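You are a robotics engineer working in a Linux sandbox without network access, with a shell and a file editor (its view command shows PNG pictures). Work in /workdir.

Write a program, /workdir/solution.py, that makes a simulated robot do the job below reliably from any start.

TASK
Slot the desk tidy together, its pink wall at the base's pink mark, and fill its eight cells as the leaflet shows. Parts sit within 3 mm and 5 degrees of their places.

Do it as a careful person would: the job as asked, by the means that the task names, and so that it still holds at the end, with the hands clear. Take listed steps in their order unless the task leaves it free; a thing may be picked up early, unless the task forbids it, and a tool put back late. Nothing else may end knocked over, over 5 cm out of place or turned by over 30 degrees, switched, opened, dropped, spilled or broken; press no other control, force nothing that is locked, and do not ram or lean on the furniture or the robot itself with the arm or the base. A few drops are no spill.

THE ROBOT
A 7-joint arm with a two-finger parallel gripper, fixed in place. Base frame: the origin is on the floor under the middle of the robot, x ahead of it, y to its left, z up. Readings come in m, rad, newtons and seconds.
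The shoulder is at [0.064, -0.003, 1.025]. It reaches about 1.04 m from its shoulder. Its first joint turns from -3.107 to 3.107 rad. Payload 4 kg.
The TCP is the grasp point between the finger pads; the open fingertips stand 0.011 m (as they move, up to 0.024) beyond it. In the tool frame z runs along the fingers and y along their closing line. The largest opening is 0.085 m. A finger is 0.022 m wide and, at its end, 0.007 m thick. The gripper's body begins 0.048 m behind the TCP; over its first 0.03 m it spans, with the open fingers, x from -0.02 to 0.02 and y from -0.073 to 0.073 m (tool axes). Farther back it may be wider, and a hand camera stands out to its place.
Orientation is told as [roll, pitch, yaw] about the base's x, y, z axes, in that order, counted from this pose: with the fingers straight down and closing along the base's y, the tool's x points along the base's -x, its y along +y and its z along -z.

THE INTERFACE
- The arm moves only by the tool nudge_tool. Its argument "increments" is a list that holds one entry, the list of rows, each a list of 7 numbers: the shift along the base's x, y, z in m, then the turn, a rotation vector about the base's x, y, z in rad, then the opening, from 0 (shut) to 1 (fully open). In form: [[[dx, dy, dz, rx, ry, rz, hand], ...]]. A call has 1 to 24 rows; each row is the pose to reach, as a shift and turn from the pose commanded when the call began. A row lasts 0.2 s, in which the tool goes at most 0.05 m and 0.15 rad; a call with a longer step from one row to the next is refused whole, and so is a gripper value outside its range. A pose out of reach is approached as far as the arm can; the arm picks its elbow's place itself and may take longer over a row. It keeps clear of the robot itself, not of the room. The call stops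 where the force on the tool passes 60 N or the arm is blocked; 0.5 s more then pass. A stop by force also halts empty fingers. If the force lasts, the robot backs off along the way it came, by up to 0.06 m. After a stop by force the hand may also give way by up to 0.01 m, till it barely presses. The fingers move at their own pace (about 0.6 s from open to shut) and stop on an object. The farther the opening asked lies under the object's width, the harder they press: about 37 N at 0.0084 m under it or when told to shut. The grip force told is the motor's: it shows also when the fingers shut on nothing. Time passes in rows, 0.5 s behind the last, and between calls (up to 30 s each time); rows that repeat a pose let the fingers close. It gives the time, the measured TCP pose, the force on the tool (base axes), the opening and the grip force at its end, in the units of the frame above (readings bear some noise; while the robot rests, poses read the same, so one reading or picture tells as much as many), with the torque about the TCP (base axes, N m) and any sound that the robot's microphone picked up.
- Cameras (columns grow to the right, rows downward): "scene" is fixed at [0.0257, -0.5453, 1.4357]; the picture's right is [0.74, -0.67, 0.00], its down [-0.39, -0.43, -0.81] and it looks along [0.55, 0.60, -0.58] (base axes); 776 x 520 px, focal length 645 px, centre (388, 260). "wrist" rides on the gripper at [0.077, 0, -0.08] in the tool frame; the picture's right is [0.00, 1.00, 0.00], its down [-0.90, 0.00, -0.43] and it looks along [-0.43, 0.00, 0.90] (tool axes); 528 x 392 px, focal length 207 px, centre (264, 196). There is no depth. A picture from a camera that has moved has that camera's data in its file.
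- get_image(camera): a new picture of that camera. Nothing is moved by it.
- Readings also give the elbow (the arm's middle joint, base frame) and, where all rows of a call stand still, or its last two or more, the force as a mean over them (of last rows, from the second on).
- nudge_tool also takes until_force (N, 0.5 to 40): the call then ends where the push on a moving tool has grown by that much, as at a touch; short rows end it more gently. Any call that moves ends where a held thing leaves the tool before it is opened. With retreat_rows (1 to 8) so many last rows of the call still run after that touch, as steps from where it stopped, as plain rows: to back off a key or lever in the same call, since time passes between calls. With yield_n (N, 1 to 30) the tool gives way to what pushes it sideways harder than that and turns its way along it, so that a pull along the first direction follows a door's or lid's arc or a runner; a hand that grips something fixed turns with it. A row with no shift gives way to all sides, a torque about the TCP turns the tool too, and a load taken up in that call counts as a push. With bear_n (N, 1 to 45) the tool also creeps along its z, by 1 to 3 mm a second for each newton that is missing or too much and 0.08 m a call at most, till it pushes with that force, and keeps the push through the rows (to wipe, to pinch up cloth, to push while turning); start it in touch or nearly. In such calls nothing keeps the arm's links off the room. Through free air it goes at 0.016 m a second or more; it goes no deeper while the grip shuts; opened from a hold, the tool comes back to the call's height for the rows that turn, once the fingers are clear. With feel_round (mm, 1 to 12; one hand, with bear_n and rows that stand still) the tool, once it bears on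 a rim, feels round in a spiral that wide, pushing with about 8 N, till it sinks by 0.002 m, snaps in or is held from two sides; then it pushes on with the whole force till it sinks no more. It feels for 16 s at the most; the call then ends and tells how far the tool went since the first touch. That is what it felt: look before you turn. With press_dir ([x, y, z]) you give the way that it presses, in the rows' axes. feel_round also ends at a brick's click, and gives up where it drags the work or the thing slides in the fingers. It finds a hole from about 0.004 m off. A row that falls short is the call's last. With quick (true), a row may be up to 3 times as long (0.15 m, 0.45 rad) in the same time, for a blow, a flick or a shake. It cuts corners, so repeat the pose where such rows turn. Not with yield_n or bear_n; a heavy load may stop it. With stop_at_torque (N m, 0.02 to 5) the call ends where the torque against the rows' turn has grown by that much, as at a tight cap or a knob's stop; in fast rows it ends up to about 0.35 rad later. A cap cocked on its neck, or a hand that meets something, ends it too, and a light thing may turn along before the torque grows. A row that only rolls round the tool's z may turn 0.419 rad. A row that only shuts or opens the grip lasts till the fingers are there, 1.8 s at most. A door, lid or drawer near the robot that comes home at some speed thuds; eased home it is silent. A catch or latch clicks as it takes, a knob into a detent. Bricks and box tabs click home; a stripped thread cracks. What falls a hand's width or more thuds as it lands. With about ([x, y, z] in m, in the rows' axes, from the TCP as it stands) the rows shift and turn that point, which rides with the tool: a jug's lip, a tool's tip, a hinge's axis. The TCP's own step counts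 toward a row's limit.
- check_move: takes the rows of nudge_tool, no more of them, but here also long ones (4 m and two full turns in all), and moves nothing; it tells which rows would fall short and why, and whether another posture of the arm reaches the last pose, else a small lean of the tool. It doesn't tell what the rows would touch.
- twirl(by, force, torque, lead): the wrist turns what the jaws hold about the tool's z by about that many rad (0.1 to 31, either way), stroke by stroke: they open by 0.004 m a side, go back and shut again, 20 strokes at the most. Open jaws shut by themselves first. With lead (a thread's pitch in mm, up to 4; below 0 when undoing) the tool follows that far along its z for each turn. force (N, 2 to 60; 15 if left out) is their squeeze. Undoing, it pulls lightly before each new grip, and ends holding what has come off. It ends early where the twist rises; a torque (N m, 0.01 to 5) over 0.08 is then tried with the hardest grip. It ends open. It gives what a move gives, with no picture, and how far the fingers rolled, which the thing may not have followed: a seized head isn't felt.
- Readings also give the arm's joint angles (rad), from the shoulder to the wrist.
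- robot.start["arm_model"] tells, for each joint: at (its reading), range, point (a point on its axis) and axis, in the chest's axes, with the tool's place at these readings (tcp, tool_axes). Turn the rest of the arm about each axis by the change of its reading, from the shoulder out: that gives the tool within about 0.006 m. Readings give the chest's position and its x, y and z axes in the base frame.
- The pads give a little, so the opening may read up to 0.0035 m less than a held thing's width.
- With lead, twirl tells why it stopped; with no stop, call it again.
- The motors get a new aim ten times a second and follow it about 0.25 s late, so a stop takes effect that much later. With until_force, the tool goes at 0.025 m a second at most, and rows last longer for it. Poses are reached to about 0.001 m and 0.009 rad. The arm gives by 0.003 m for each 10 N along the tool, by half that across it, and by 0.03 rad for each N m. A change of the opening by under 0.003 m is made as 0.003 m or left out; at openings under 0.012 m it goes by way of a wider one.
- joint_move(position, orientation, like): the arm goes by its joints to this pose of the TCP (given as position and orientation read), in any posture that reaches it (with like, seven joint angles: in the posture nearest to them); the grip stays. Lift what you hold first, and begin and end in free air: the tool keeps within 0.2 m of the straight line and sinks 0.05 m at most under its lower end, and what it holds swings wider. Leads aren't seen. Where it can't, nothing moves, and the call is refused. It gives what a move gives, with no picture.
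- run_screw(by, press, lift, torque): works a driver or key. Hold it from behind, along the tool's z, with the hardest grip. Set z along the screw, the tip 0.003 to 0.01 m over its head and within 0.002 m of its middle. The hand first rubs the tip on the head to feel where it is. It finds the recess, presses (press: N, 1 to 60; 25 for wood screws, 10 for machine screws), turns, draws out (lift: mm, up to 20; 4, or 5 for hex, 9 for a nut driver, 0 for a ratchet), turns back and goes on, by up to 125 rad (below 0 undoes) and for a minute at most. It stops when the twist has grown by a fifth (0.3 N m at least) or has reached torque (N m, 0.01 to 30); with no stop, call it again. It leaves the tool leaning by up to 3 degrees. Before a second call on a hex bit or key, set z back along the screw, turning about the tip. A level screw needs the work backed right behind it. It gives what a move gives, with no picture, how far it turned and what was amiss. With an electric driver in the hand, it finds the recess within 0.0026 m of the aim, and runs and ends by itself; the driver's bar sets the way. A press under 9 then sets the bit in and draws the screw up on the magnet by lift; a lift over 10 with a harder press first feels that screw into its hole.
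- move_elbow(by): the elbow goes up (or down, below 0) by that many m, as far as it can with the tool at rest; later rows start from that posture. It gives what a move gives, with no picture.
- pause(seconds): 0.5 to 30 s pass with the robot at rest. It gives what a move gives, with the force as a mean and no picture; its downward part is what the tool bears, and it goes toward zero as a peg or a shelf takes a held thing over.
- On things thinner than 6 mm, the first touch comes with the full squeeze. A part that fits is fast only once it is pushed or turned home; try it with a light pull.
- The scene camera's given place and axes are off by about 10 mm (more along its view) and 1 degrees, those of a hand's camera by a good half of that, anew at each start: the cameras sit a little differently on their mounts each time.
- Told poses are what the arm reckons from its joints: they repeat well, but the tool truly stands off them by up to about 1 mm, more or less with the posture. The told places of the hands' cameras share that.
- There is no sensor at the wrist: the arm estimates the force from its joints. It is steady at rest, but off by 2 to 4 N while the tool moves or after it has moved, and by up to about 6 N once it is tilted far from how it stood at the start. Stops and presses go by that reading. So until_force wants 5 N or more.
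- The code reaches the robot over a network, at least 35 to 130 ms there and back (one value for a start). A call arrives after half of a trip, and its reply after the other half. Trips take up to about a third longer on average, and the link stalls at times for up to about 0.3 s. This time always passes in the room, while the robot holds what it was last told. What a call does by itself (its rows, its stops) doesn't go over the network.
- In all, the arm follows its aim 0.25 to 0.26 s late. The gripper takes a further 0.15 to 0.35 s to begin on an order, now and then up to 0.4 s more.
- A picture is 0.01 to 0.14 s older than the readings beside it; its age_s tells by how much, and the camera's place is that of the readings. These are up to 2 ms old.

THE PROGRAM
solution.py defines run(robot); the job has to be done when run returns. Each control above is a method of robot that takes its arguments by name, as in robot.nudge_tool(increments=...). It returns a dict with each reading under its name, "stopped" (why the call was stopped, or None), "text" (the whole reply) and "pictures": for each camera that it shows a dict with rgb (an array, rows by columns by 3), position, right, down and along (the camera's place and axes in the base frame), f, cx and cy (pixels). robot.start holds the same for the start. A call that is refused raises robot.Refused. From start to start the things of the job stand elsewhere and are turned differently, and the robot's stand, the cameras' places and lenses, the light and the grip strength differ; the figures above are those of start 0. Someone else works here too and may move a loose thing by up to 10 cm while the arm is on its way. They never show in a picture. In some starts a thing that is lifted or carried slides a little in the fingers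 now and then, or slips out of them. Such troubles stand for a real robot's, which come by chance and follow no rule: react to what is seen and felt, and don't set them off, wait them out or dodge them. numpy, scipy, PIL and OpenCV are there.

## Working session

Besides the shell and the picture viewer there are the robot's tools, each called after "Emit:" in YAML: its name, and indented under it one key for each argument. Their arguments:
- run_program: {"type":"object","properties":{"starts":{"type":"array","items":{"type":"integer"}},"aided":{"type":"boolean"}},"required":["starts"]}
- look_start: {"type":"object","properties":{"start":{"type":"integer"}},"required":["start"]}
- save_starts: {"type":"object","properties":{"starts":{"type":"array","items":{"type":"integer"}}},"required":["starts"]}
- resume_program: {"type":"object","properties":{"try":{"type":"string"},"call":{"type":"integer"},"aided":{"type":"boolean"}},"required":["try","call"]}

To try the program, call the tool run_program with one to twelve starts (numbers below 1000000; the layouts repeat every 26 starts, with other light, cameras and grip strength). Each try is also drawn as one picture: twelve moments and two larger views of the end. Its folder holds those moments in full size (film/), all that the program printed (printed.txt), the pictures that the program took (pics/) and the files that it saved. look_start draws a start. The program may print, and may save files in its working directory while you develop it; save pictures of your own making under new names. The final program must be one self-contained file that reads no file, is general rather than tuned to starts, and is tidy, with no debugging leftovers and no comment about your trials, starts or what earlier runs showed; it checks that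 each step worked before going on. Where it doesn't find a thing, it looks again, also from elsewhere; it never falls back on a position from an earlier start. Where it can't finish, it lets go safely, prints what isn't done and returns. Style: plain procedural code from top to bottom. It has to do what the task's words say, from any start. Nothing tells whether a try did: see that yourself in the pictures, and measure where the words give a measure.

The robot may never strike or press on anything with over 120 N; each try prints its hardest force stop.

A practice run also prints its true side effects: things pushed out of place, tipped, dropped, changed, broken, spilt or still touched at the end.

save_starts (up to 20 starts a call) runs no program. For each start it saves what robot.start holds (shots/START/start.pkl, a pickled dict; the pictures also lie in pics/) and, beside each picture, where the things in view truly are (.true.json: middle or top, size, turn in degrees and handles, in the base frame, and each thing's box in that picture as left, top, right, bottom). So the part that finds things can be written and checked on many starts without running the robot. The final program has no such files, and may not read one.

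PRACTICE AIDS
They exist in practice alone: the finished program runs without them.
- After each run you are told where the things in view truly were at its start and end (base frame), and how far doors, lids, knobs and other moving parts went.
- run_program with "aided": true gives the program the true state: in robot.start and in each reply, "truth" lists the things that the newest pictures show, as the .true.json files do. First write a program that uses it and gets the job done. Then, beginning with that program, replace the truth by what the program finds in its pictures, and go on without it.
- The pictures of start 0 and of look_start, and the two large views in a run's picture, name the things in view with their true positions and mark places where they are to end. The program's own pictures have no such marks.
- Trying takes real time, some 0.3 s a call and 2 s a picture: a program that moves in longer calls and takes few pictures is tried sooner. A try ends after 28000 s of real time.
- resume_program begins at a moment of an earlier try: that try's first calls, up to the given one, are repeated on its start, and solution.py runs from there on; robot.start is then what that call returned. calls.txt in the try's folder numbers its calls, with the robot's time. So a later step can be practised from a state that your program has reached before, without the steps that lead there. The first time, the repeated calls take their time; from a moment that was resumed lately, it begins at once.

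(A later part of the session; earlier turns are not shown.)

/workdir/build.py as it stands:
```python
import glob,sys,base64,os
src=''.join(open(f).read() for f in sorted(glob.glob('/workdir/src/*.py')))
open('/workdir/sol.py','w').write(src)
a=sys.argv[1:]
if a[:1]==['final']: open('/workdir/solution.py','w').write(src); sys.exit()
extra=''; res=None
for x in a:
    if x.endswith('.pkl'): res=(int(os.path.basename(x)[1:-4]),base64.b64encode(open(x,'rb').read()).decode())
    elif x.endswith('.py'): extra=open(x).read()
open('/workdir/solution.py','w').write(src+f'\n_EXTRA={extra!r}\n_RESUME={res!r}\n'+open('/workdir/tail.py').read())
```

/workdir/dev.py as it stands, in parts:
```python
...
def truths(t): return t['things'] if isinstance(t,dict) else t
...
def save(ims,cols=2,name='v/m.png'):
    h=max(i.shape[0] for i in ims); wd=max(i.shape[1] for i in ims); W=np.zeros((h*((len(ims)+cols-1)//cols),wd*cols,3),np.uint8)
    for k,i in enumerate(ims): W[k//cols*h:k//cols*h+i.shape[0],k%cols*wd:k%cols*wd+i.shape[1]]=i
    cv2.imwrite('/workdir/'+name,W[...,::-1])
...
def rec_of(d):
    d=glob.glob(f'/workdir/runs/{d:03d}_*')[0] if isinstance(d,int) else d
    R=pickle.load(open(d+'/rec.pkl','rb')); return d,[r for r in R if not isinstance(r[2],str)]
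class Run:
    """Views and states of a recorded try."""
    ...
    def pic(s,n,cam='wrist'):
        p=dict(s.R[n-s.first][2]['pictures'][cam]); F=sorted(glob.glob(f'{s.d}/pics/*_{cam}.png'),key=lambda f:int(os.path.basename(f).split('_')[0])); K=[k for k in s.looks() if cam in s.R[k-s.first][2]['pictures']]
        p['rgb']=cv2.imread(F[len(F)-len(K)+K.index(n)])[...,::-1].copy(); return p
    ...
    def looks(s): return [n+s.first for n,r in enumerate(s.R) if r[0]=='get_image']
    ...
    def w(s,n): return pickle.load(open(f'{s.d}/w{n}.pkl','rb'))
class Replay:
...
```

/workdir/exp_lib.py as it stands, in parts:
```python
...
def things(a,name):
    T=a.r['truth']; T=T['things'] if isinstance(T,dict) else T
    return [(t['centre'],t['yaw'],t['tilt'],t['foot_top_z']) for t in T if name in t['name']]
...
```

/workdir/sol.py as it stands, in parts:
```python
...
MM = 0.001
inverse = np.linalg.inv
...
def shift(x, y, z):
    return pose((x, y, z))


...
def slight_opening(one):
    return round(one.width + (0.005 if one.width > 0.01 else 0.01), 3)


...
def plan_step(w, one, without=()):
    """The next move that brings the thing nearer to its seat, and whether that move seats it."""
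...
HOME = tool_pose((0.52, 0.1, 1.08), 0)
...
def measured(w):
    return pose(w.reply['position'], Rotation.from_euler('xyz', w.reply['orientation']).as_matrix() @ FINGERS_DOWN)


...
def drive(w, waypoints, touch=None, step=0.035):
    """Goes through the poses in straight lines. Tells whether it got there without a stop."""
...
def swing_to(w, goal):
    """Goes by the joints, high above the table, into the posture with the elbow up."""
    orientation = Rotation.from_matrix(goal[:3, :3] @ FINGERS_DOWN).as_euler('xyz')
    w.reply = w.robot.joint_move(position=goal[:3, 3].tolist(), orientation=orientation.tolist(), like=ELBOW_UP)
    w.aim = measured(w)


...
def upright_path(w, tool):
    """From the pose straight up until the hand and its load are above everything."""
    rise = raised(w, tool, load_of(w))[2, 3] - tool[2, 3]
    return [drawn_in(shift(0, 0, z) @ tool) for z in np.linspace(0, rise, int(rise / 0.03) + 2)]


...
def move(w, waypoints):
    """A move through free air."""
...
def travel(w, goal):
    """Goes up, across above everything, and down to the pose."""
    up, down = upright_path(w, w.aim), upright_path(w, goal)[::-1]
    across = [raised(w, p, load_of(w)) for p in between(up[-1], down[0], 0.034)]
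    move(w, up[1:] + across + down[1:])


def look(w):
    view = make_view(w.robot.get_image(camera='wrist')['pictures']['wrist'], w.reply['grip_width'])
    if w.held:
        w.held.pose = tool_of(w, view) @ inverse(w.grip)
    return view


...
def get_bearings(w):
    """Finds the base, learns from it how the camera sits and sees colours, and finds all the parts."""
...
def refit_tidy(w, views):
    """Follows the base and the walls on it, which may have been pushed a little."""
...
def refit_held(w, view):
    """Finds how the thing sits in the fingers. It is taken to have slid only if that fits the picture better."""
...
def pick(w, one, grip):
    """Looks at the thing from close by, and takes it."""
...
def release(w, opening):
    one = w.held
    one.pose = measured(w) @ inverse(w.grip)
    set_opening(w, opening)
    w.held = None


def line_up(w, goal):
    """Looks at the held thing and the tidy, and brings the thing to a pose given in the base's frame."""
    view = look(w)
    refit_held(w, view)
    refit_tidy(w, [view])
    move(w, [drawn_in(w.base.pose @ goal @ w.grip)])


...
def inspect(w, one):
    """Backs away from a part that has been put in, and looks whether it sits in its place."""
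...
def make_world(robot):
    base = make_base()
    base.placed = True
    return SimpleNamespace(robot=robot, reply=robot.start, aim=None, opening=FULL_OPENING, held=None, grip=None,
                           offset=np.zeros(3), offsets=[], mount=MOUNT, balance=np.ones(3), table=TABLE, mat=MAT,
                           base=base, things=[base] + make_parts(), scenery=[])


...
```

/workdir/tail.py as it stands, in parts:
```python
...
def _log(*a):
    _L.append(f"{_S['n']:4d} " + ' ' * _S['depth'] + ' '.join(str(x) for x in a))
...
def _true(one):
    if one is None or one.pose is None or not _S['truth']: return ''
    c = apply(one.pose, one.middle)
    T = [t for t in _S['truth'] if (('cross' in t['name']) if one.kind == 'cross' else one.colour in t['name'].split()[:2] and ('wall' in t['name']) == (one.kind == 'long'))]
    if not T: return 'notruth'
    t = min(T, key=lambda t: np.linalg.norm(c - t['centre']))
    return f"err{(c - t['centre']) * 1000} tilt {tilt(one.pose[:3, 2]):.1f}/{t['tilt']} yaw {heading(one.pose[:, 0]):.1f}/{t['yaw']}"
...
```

View /workdir/v/m.png

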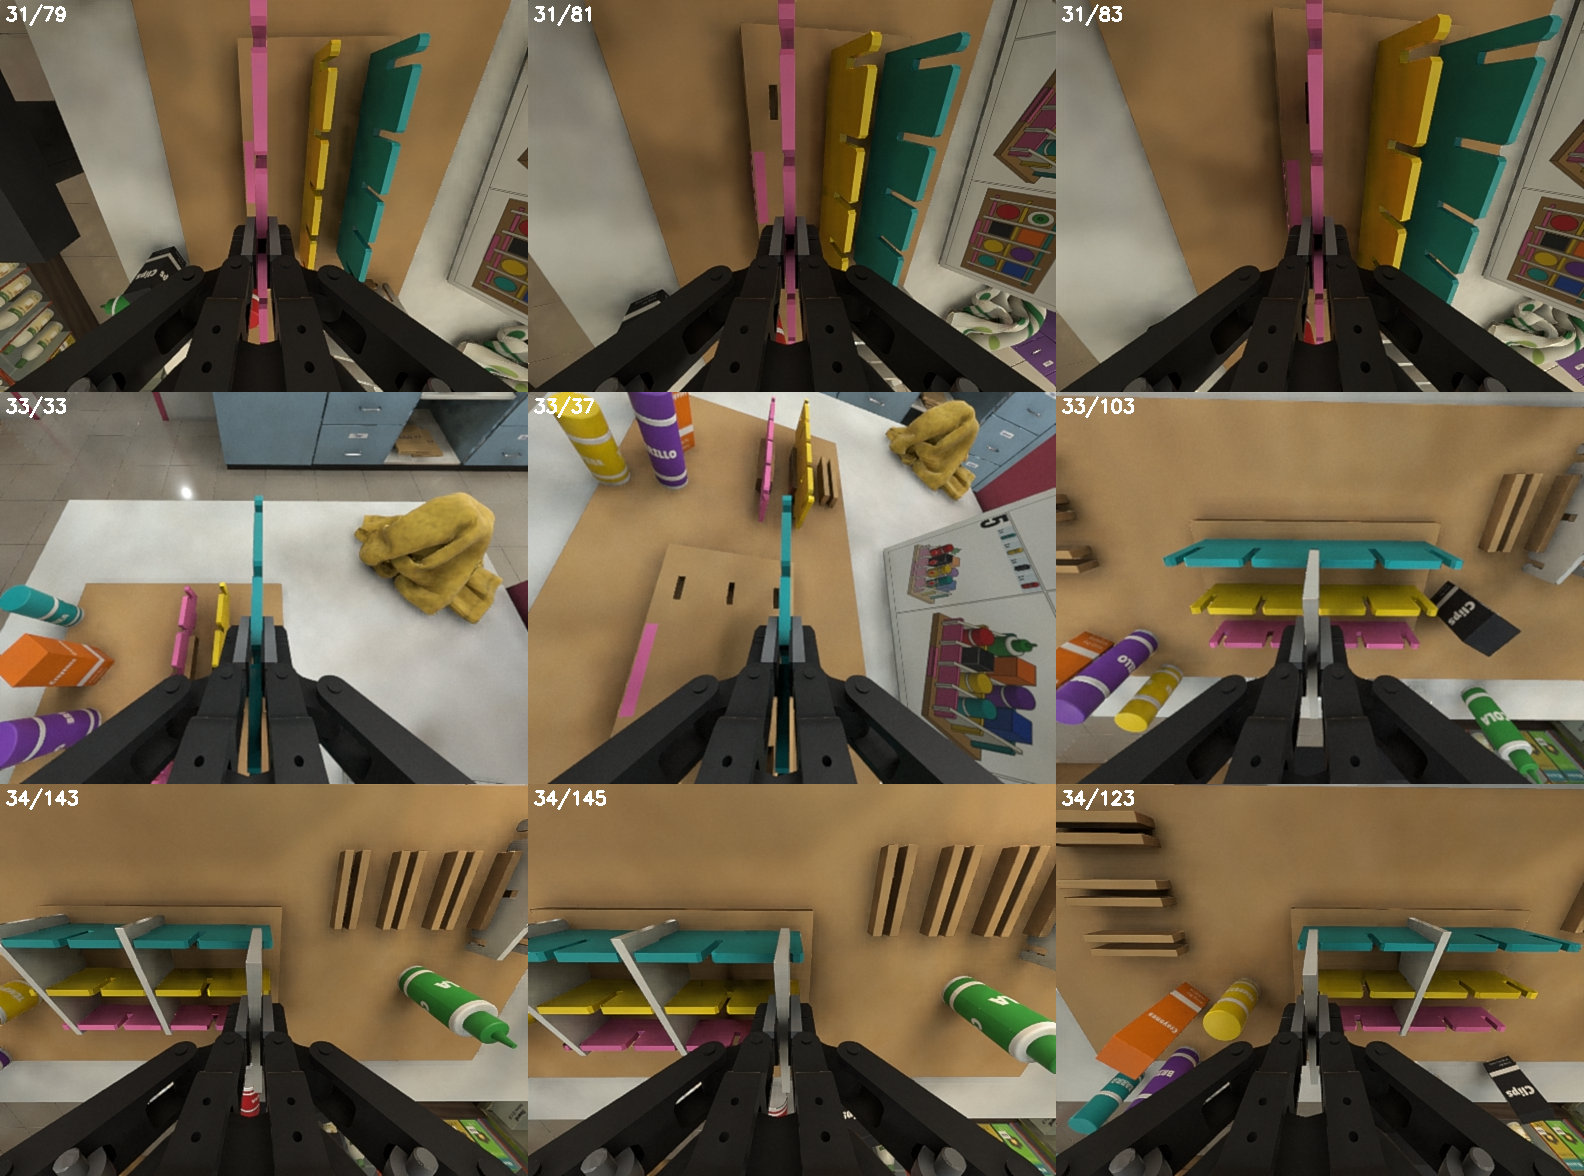

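```bash
cd /workdir && cat > q6.py <<'E'
from dev import *
import re
for d in sorted(glob.glob('runs/01[67]_*')):
    _,R=rec_of(d)
    if not any('truth' in r[2] for r in R): continue
    out=[]
    for n,(nm,kw,r) in enumerate(R):
        if nm=='nudge_tool' and kw.get('until_force')==10:
            p=R[n-1][2]; T=truths(p['truth'])
            b=[t for t in T if 'base' in t['name']]; c=[t for t in T if 'cross' in t['name']]
            if not b or not c: continue
            c=min(c,key=lambda t:np.linalg.norm(np.array(t['centre'])-p['position']))
            te=[t for t in T if 'teal wall' in t['name']]
            dd=(np.array(c['centre'])-b[0]['centre'])*1000
            yaw=np.radians((b[0]['yaw']+45)%90-45)
            dx=dd[0]*np.cos(yaw)+dd[1]*np.sin(yaw); dy=-dd[0]*np.sin(yaw)+dd[1]*np.cos(yaw)
            out.append(f"({dx:+.1f},{(dy+24)%48-24:+.1f} t{c['tilt']} {'STOP' if r['stopped'] else 'ok'} {(p['position'][2]-r['position'][2])*1000:.0f})")
    print(d[5:],' '.join(out))
print(T[0])
E
python q6.py
```

```text
016_start11 
016_start2 
016_start20 
016_start3 
017_start30 
017_start31 
017_start32 
017_start33 
017_start34 
017_start35 
017_start36 
017_start37 
017_start38 
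017_start39 
{'name': 'long pink wall', 'centre': [0.535, 0.061, 0.776], 'size': [0.216, 0.006, 0.049], 'yaw': -90.0, 'tilt': 0, 'foot_top_z': [0.752, 0.801]}
```

```bash
cd /workdir && python - <<'E'
from dev import *
_,R=rec_of('runs/017_start34')
for n in (143,144,145,146,147):
    print(n,R[n][0],{k:v for k,v in R[n][1].items() if k!='increments'},[ (t['name'],t['centre']) for t in truths(R[n][2].get('truth',[]))][:12])
E
```

```text
143 get_image {'camera': 'wrist'} [('long pink wall', [0.581, 0.16, 0.776]), ('long yellow wall', [0.629, 0.16, 0.782]), ('long teal wall', [0.677, 0.16, 0.788]), ('white cross wall', [0.629, 0.16, 0.794]), ('white cross wall', [0.629, 0.256, 0.794]), ('white cross wall', [0.63, 0.063, 0.864]), ('white cross wall', [0.71, -0.175, 0.779]), ('white cross wall', [0.71, -0.225, 0.779]), ('green glue bottle', [0.612, -0.124, 0.803]), ('orange crayon box', [0.584, 0.416, 0.796]), ('purple glitter tube', [0.488, 0.444, 0.796]), ('blue chalk box', [0.591, -0.319, 0.787])]
144 nudge_tool {} [('long pink wall', [0.581, 0.16, 0.776]), ('long yellow wall', [0.63, 0.16, 0.783]), ('long teal wall', [0.677, 0.16, 0.788]), ('white cross wall', [0.629, 0.16, 0.795]), ('white cross wall', [0.629, 0.256, 0.795]), ('white cross wall', [0.63, 0.064, 0.834]), ('white cross wall', [0.71, -0.175, 0.779]), ('white cross wall', [0.71, -0.225, 0.779]), ('green glue bottle', [0.612, -0.124, 0.803]), ('orange crayon box', [0.584, 0.416, 0.796]), ('purple glitter tube', [0.488, 0.444, 0.796]), ('blue chalk box', [0.591, -0.319, 0.787])]
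145 get_image {'camera': 'wrist'} [('long pink wall', [0.581, 0.16, 0.776]), ('long yellow wall', [0.63, 0.16, 0.783]), ('long teal wall', [0.677, 0.16, 0.788]), ('white cross wall', [0.629, 0.16, 0.795]), ('white cross wall', [0.629, 0.256, 0.795]), ('white cross wall', [0.63, 0.064, 0.834]), ('white cross wall', [0.71, -0.175, 0.779]), ('white cross wall', [0.71, -0.225, 0.779]), ('green glue bottle', [0.612, -0.124, 0.803]), ('orange crayon box', [0.584, 0.416, 0.796]), ('purple glitter tube', [0.488, 0.444, 0.796]), ('blue chalk box', [0.591, -0.319, 0.787])]
146 nudge_tool {} [('long pink wall', [0.581, 0.16, 0.777]), ('long yellow wall', [0.63, 0.16, 0.783]), ('long teal wall', [0.677, 0.16, 0.788]), ('white cross wall', [0.629, 0.16, 0.795]), ('white cross wall', [0.629, 0.256, 0.795]), ('white cross wall', [0.63, 0.064, 0.83]), ('white cross wall', [0.71, -0.175, 0.779]), ('white cross wall', [0.71, -0.225, 0.779]), ('green glue bottle', [0.612, -0.124, 0.803]), ('orange crayon box', [0.584, 0.416, 0.796]), ('purple glitter tube', [0.488, 0.444, 0.796]), ('blue chalk box', [0.591, -0.319, 0.787])]
147 nudge_tool {'until_force': 10} [('long pink wall', [0.581, 0.16, 0.777]), ('long yellow wall', [0.629, 0.16, 0.783]), ('long teal wall', [0.678, 0.16, 0.789]), ('white cross wall', [0.63, 0.16, 0.795]), ('white cross wall', [0.63, 0.256, 0.795]), ('white cross wall', [0.631, 0.064, 0.825]), ('white cross wall', [0.71, -0.175, 0.779]), ('white cross wall', [0.71, -0.225, 0.779]), ('green glue bottle', [0.612, -0.124, 0.803]), ('orange crayon box', [0.584, 0.416, 0.796]), ('purple glitter tube', [0.488, 0.444, 0.796]), ('blue chalk box', [0.591, -0.319, 0.787])]
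```

```bash
cd /workdir && cat > q5.py <<'E'
from dev import *
r=Run('runs/017_start34'); L=r.looks(); print(L)
ims=[]
for n in (151,171,153):
    if n in L: ims.append(cv2.resize(r.pic(n)['rgb'],None,fx=1.5,fy=1.5,interpolation=cv2.INTER_CUBIC))
for n in L[9:12]: ims.append(cv2.resize(r.pic(n)['rgb'],None,fx=1.5,fy=1.5,interpolation=cv2.INTER_CUBIC))
save(ims[:4],2)
E
python q5.py
```

```text
[3, 5, 7, 9, 11, 13, 15, 17, 19, 21, 23, 25, 27, 29, 33, 35, 37, 39, 47, 49, 51, 55, 57, 59, 61, 69, 71, 73, 77, 79, 81, 83, 91, 93, 95, 99, 101, 103, 105, 111, 113, 115, 119, 121, 123, 125, 131, 133, 135, 139, 141, 143, 145, 151, 153, 155, 159, 161, 163, 165, 171, 173, 175, 179, 181, 183, 185, 191]
```

View /workdir/v/m.png

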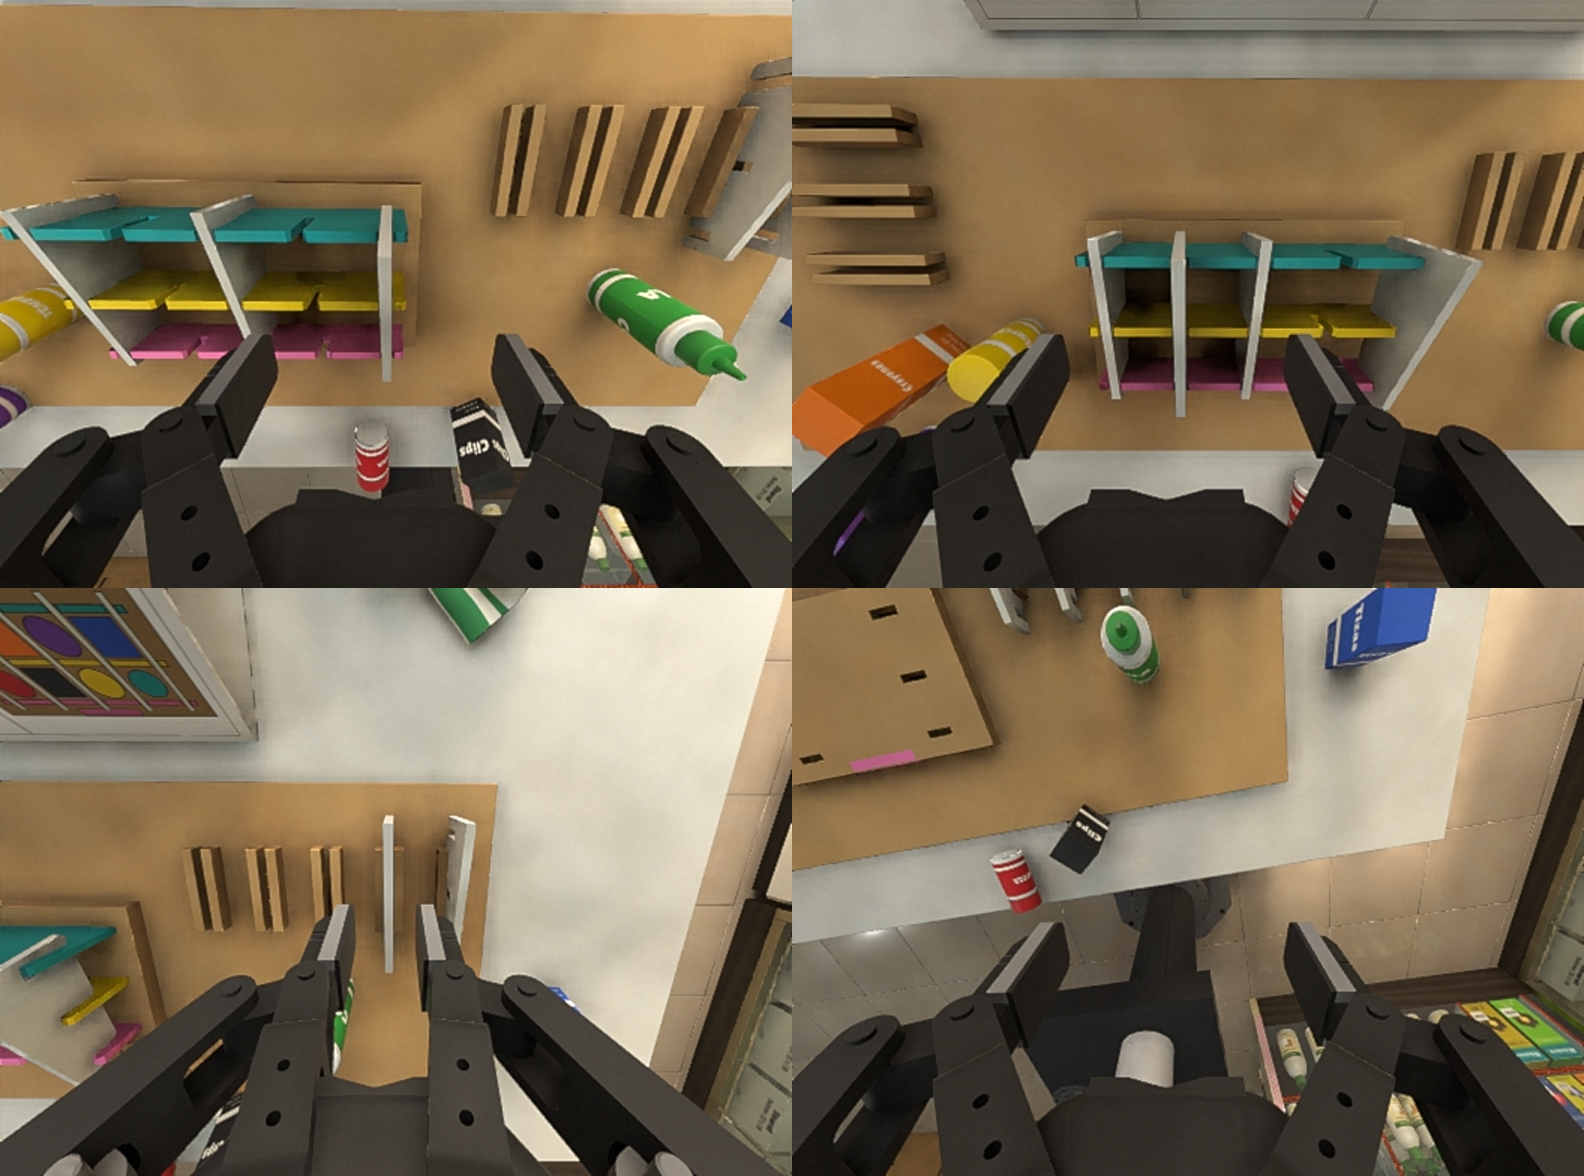

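```bash
cd /workdir && grep ADVANCE runs/016_start3/log.txt | cut -c1-60; grep -E "SETBACK|STOP" runs/016_start3/log.txt | cut -c1-100|head -20; ls runs/016_start3/*.pkl | xargs -n1 basename | tr '\n' ' '
cat > x_tol.py <<'E'
def work(w):
    one=[o for o in w.things if not o.placed][0]
    way,_=plan_step(w,one); one.pose,grip,goal=way; seat=inverse(w.base.pose)@goal
    pick(w,one,grip)
    travel(w, w.base.pose @ shift(0, 0, 0.07) @ seat @ w.grip)
    line_up(w, shift(0, 0, 0.04) @ seat); line_up(w, shift(0, 0, 0.036) @ seat)
    for dx in (0,.5,-.5,1,-1,1.5,-1.5,2,-2):
        at=lambda z: w.base.pose @ shift(dx*MM, 0, z*MM) @ seat @ w.grip
        move(w,[at(35)]); f0=np.array(w.reply['contact_force'])
        drive(w,[at(29.5)],step=0.001)
        _log('DX',dx,'F',np.array(w.reply['contact_force'])-f0,'T',np.array(w.reply['ft_torque'])*10,'miss',(measured(w)[:3,3]-at(29.5)[:3,3])*1000,_true(one))
        move(w,[at(36)]); v=look(w); g=w.grip; refit_held(w,v); w.grip=g; refit_tidy(w,[v])
    raise SystemExit
E
```

```text
  25 == ADVANCE teal wall t 42.6 cpu 29
  43 == ADVANCE yellow wall t 96.2 cpu 30
  61 == ADVANCE pink wall t 122.6 cpu 31
  79 == ADVANCE cross wall 1 t 148.0 cpu 31
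  95 == ADVANCE cross wall 2 t 171.7 cpu 32
 111 == ADVANCE cross wall 3 t 195.0 cpu 33
 127 == ADVANCE cross wall 4 t 218.7 cpu 33
 143 == ADVANCE cross wall 5 t 242.6 cpu 34
 159 == ADVANCE green bottle t 267.0 cpu 35
 175 == ADVANCE orange box t 291.3 cpu 37
 191 == ADVANCE purple tube t 314.0 cpu 38
 207 == ADVANCE blue box t 338.7 cpu 39
 224 == ADVANCE black box t 367.0 cpu 40
 240 == ADVANCE red pot t 391.0 cpu 41
 256 == ADVANCE yellow pot t 417.5 cpu 44
 272 == ADVANCE teal stick t 443.8 cpu 49
 252   STOP stopped in row 15: the force on the tool changed by as much as was asked; the commanded 
rec.pkl w111.pkl w127.pkl w143.pkl w159.pkl w175.pkl w191.pkl w207.pkl w224.pkl w240.pkl w25.pkl w256.pkl w272.pkl w43.pkl w61.pkl w79.pkl w95.pkl 
```

```bash
cd /workdir && python build.py x_tol.py runs/016_start3/w127.pkl
```

```text
(no output)
```

Emit:
resume_program:
  try: "016_start3"
  call: 127
  aided: true

```text
start 3: the program ran to its end; ended at 273 s after 47 calls; force stops 0; side effects: tidy cross3 is still touched; picture: runs/018_start3/film.png
truly, at the start (base frame, m): long pink wall middle [0.56, 0.495, 0.77], turned -90.0 degrees; long yellow wall middle [0.61, 0.495, 0.776], turned -90.0 degrees; long teal wall middle [0.66, 0.495, 0.782], turned -90.0 degrees; white cross wall middle [0.61, 0.025, 0.779], turned -90.0 degrees; white cross wall middle [0.61, -0.025, 0.779], turned -90.0 degrees; white cross wall middle [0.61, -0.075, 0.779], turned -90.0 degrees; white cross wall middle [0.61, -0.125, 0.779], turned -90.0 degrees; white cross wall middle [0.61, -0.175, 0.779], turned -90.0 degrees; green glue bottle middle [0.391, 0.104, 0.803], turned -89.0 degrees; orange crayon box middle [0.411, 0.404, 0.796],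 turned 171.0 degrees; purple glitter tube middle [0.408, 0.507, 0.796], turned 29.0 degrees; blue chalk box middle [0.587, -0.268, 0.787], turned -148.0 degrees; red poster paint pot middle [0.503, -0.036, 0.782], turned -38.0 degrees; black clip box middle [0.376, -0.018, 0.782], turned -22.0 degrees; yellow poster paint pot middle [0.511, 0.5, 0.782], turned -47.0 degrees; teal glue stick middle [0.502, 0.425, 0.787], turned 172.0 degrees
truly, at the end (base frame, m): long pink wall middle [0.485, 0.21, 0.776], turned -89.0 degrees; long yellow wall middle [0.533, 0.21, 0.782], turned -89.0 degrees; long teal wall middle [0.581, 0.211, 0.788], turned -89.0 degrees; white cross wall middle [0.533, 0.21, 0.794], turned -89.0 degrees; white cross wall middle [0.532, 0.306, 0.794], turned -89.0 degrees; white cross wall middle [0.534, 0.114, 0.794], turned -89.0 degrees; white cross wall middle [0.529, 0.258, 0.829], turned -89.0 degrees; white cross wall middle [0.61, -0.175, 0.779], turned -90.0 degrees; green glue bottle middle [0.391, 0.104, 0.803], turned -89.0 degrees; orange crayon box middle [0.411, 0.404, 0.796], turned 171.0 degrees; purple glitter tube middle [0.408, 0.507, 0.796], turned 29.0 degrees; blue chalk box middle [0.587, -0.268, 0.787], turned -148.0 degrees; red poster paint pot middle [0.503, -0.036, 0.782], turned -38.0 degrees; black clip box middle [0.376, -0.018, 0.782], turned -22.0 degrees; yellow poster paint pot middle [0.511, 0.5, 0.782], turned -47.0 degrees; teal glue stick middle [0.502, 0.425, 0.787], turned 172.0 degrees
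CRASH run
    w = _pk.loads(__import__('base64').b64decode(_RESUME[1])); _S['n'] = _RESUME[0]; w.robot = _Rec(robot); work(w); travel(w, HOME)
                                                                                                            ~~~~^^^
  File "<string>", line 13, in work
SystemExit
```

```bash
cd /workdir && sed 's/  */ /g' runs/018_start3/log.txt | cut -c1-170 | head -50
```

```text
 127 pick cross wall 4 at [ 609.7 -124.2 746.5] grip [21. 0. 56.2] lean 0 spin 0
 129 loose cross wall 4 0.75 [-0.2 -0.1 -0.1 0. -0. -0.1] err[-0.6 0.7 0.9] tilt 0.0/0 yaw -0.0/-90.0
 131 loose cross wall 4 0.79 [ 0.1 -0. -0.2 -0. -0. -0. ] err[-0.5 0.7 0.7] tilt 0.1/0 yaw -0.0/-90.0
 132 drive True touch 9 miss [ 0.3 -0.2 0.5] [ 0.1 -0.3 -0.3] F [-1.6 -0.6 0.6] w 0.026
 133 grip 0.006 38.4
 135 held 0.54 [ 0.1 -0. 1.4 -0. 3. 0.1] err[0.4 0.4 2. ] tilt 2.9/0 yaw 0.6/-89.0
 135 tidy 0.78 [ 0.1 -0. -0. -0. ]
 137 held 0.53 [-0.1 -0. 0. -0. 0. 0. ] err[0.9 0.5 2.4] tilt 0.1/3 yaw 0.6/-89.0
 137 tidy 0.79 [-0.3 -0. -0. 0. ]
 140 DX 0 F [-1. 0.5 -1.1] T [-2. -1.9 0.7] miss [-0.3 -0.4 0.2] err[ 0.9 0.5 13.4] tilt 0.1/3 yaw 0.6/-89.0
 142 held 0.52 [-0.1 -0. 0. -0. 0. -0. ] err[0.5 0.3 1.9] tilt 0.1/3 yaw 1.1/-89.0
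 142 tidy 0.78 [-0.1 0.2 -0. -0. ]
 144 DX 0.5 F [0. 0.6 1.4] T [-0.8 -2.5 1.7] miss [ 0.3 -0. 0.1] err[-0.5 0.3 8.9] tilt 0.1/3 yaw 1.1/-89.0
 146 held 0.54 [-0.1 -0. 0. -0. 0. -0. ] err[0.2 0.4 2.3] tilt 0.3/3 yaw 0.7/-89.0
 146 tidy 0.77 [ 0.2 -0.1 -0. 0. ]
 148 DX -0.5 F [-0.4 0. 0.8] T [-1.1 -1.4 0.9] miss [ 0.1 -0.2 -0.4] err[1.2 0.4 8.3] tilt 0.3/3 yaw 0.7/-89.0
 150 held 0.54 [-0.1 -0. 0. -0. 0. -0. ] err[0.2 0.3 1.8] tilt 0.4/3 yaw 0.7/-89.0
 150 tidy 0.77 [-0.4 -0.1 -0. -0. ]
 152 DX 1 F [-0.4 0.5 1.1] T [ 1.1 -2.3 0.6] miss [-0. 0.1 -0.2] err[-0.8 0.3 8.8] tilt 0.4/3 yaw 0.7/-89.0
 154 held 0.54 [-0.1 -0. 0. -0. 0. -0. ] err[0.6 0.6 1.7] tilt 0.2/3 yaw 0.7/-89.0
 154 tidy 0.81 [ 0.6 0.2 -0. -0.1]
 156 DX -1 F [0.6 1.5 0.6] T [-1.5 -2.9 1.1] miss [-0.5 -0.1 -0.3] err[2.6 0.6 8.7] tilt 0.2/3 yaw 0.7/-89.0
 158 held 0.54 [-0.1 -0. 0. -0. 0. -0. ] err[0.7 0.8 1.6] tilt 0.2/3 yaw 0.7/-89.0
 158 tidy 0.75 [-0.4 0.1 0. 0.1]
 160 DX 1.5 F [-0.7 -0.6 2.2] T [-1.1 -1.9 1.4] miss [ 0.1 -0.2 0.6] err[-2.3 0.8 7.6] tilt 0.2/3 yaw 0.7/-89.0
 162 held 0.54 [-0.1 -0. 0. -0. 0. -0. ] err[0.6 0.4 1.4] tilt 0.2/3 yaw 0.7/-89.0
 162 tidy 0.79 [ 0.1 -0.2 -0. -0.1]
 164 DX -1.5 F [-1.3 0.1 -0.1] T [-2.6 -3.3 1.1] miss [ 0.4 0.3 -0.1] err[2.6 0.4 8.4] tilt 0.2/3 yaw 0.7/-89.0
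 166 held 0.53 [-0.1 -0. 0. -0. 0. -0. ] err[0.2 0.7 2.4] tilt 0.3/3 yaw 0.7/-89.0
 166 tidy 0.74 [-0.1 0. 0. 0. ]
 168 DX 2 F [-0.2 0.2 3.1] T [-0.8 -0.9 1.2] miss [-0.1 0. 1.1] err[-2.8 0.7 7.4] tilt 0.3/3 yaw 0.7/-89.0
 170 held 0.54 [-0.1 -0. 0. -0. 0. -0. ] err[0.4 0.6 1.7] tilt 0.3/3 yaw 0.7/-89.0
 170 tidy 0.78 [-0. -0. -0. 0.]
 172 DX -2 F [ 1.1 0. -0.4] T [ 0.3 -0.4 1.5] miss [0.1 0.2 0.5] err[4.4 0.6 7.7] tilt 0.3/3 yaw 0.7/-89.0
 174 held 0.54 [-0.1 -0. 0. -0. 0. -0. ] err[0.3 0.9 1.6] tilt 0.3/3 yaw 0.7/-89.0
 174 tidy 0.78 [ 0.1 0.3 -0. 0. ]
 174 Traceback (most recent call last):
 File "solution.py", line 1321, in run
 w = _pk.loads(__import__('base64').b64decode(_RESUME[1])); _S['n'] = _RESUME[0]; w.robot = _Rec(robot); work(w); travel(w, HOME)
 ~~~~^^^
 File "<string>", line 13, in work
SystemExit
```

```bash
cd /workdir && cat > q5.py <<'E'
from dev import *
ims=[]
for s,ns in ((31,(33,37,55,59,79,81)),(33,(33,37,55,59,99,103)),(34,(119,121,139,143))):
    r=Run(f'runs/017_start{s}')
    for n in ns:
        im=r.pic(n)['rgb'][:,264-16:264+16]; im=cv2.resize(np.clip(im*1.4,0,255).astype(np.uint8),None,fx=3,fy=3,interpolation=cv2.INTER_CUBIC); cv2.putText(im,f'{s}/{n}',(5,1160),0,0.6,(255,255,255),2); ims.append(im)
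save(ims,16)
E
python q5.py
```

```text
(no output)
```

View /workdir/v/m.png

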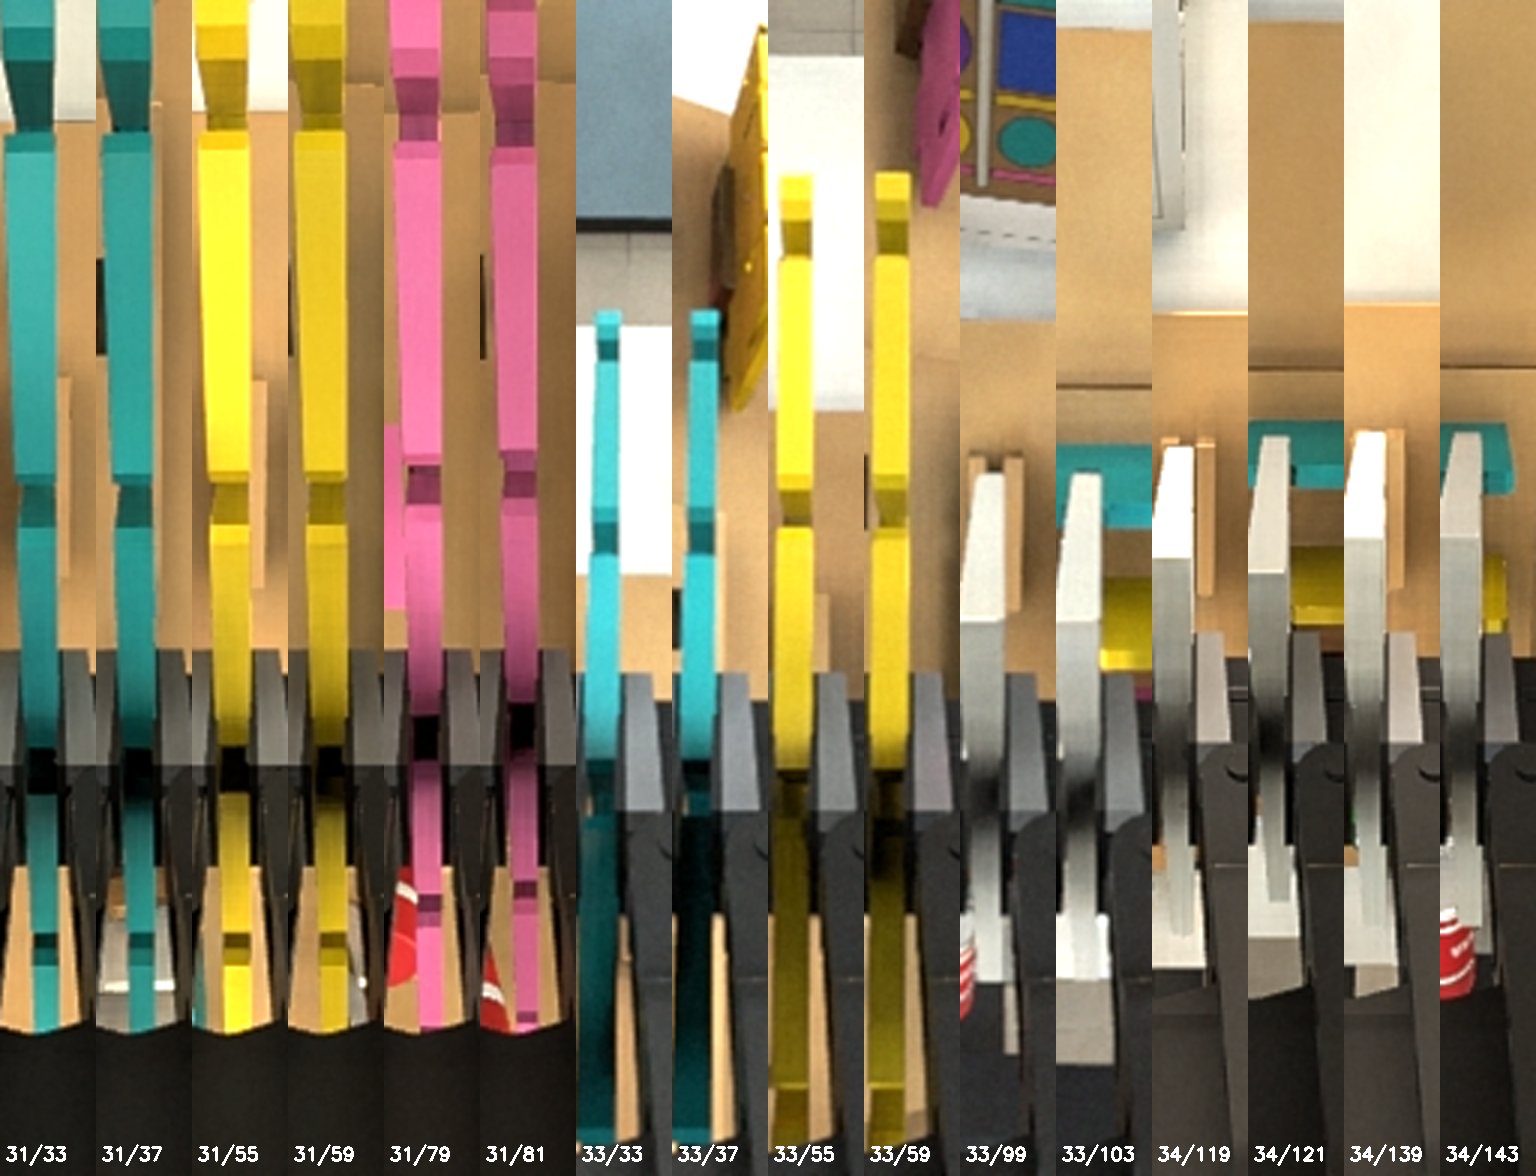

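```bash
cd /workdir && cat > q7.py <<'E'
# data set of held walls: replays the 017 runs
from dev import *
import copy
D=[]
for s in map(int,sys.argv[2:]):
    r=Run(f'runs/017_start{s}'); rob=Replay(r,0); w=sol.make_world(rob); first={}
    ol=sol.look; op=sol.pick
    def pick(w,one,grip): op(w,one,grip); first['g']=grip
    def look(w):
        v=ol(w)
        if w.held:
            T=truths(r.R[rob.n][2]['truth']); one=w.held
            T=[t for t in T if (('cross' in t['name']) if one.kind=='cross' else one.colour+' wall' in t['name'])]
            t=min(T,key=lambda t:np.linalg.norm(np.array(t['centre'])-w.reply['position'])) if T else None
            rb,w.robot=w.robot,None; D.append(dict(s=s,n=rob.n,w=pickle.loads(pickle.dumps(w)),view=copy.deepcopy(v),grip=first['g'],t=t)); w.robot=rb
        return v
    sol.look=look
    try:
        sol.swing_to(w,HOME); sol.get_bearings(w)
        for one in w.things[1:9]:
            way,_=plan_step(w,one); one.pose,grip,goal=way
            pick(w,one,grip); sol.move(w,upright_path(w,w.aim)[1:]); look(w)
            sol.travel(w,shift(0,0,0.08)@goal@grip); look(w)
            {'long': sol.slot_long_wall, 'cross': sol.slot_cross_wall}[one.kind](w,inverse(w.base.pose)@goal); sol.release(w,slight_opening(one)); sol.inspect(w,one)
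    except (Setback,StopIteration) as e: print(s,e)
    sol.look=ol; print(s,len(D),flush=True)
pickle.dump(D,open(sys.argv[1],'wb'))
E
(python q7.py heldA.pkl 30 31 32 33 34 > o1.txt 2>&1 &) ; python q7.py heldB.pkl 35 36 37 38 39 > o2.txt 2>&1; sleep 20; cat o1.txt o2.txt; ls -la held*.pkl
```

```text
30 the teal wall slipped out of the fingers
30 1
31 the arm stopped short
31 13
32 45
33 the arm stopped short
33 68
34 100
35 32
36 64
37 the yellow wall slipped out of the fingers
37 69
38 101
39 the cross wall 1 slipped out of the fingers
39 113
-rw-r--r-- 1 agent agent  88927430 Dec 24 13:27 heldA.pkl
-rw-r--r-- 1 agent agent 100487903 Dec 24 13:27 heldB.pkl
```

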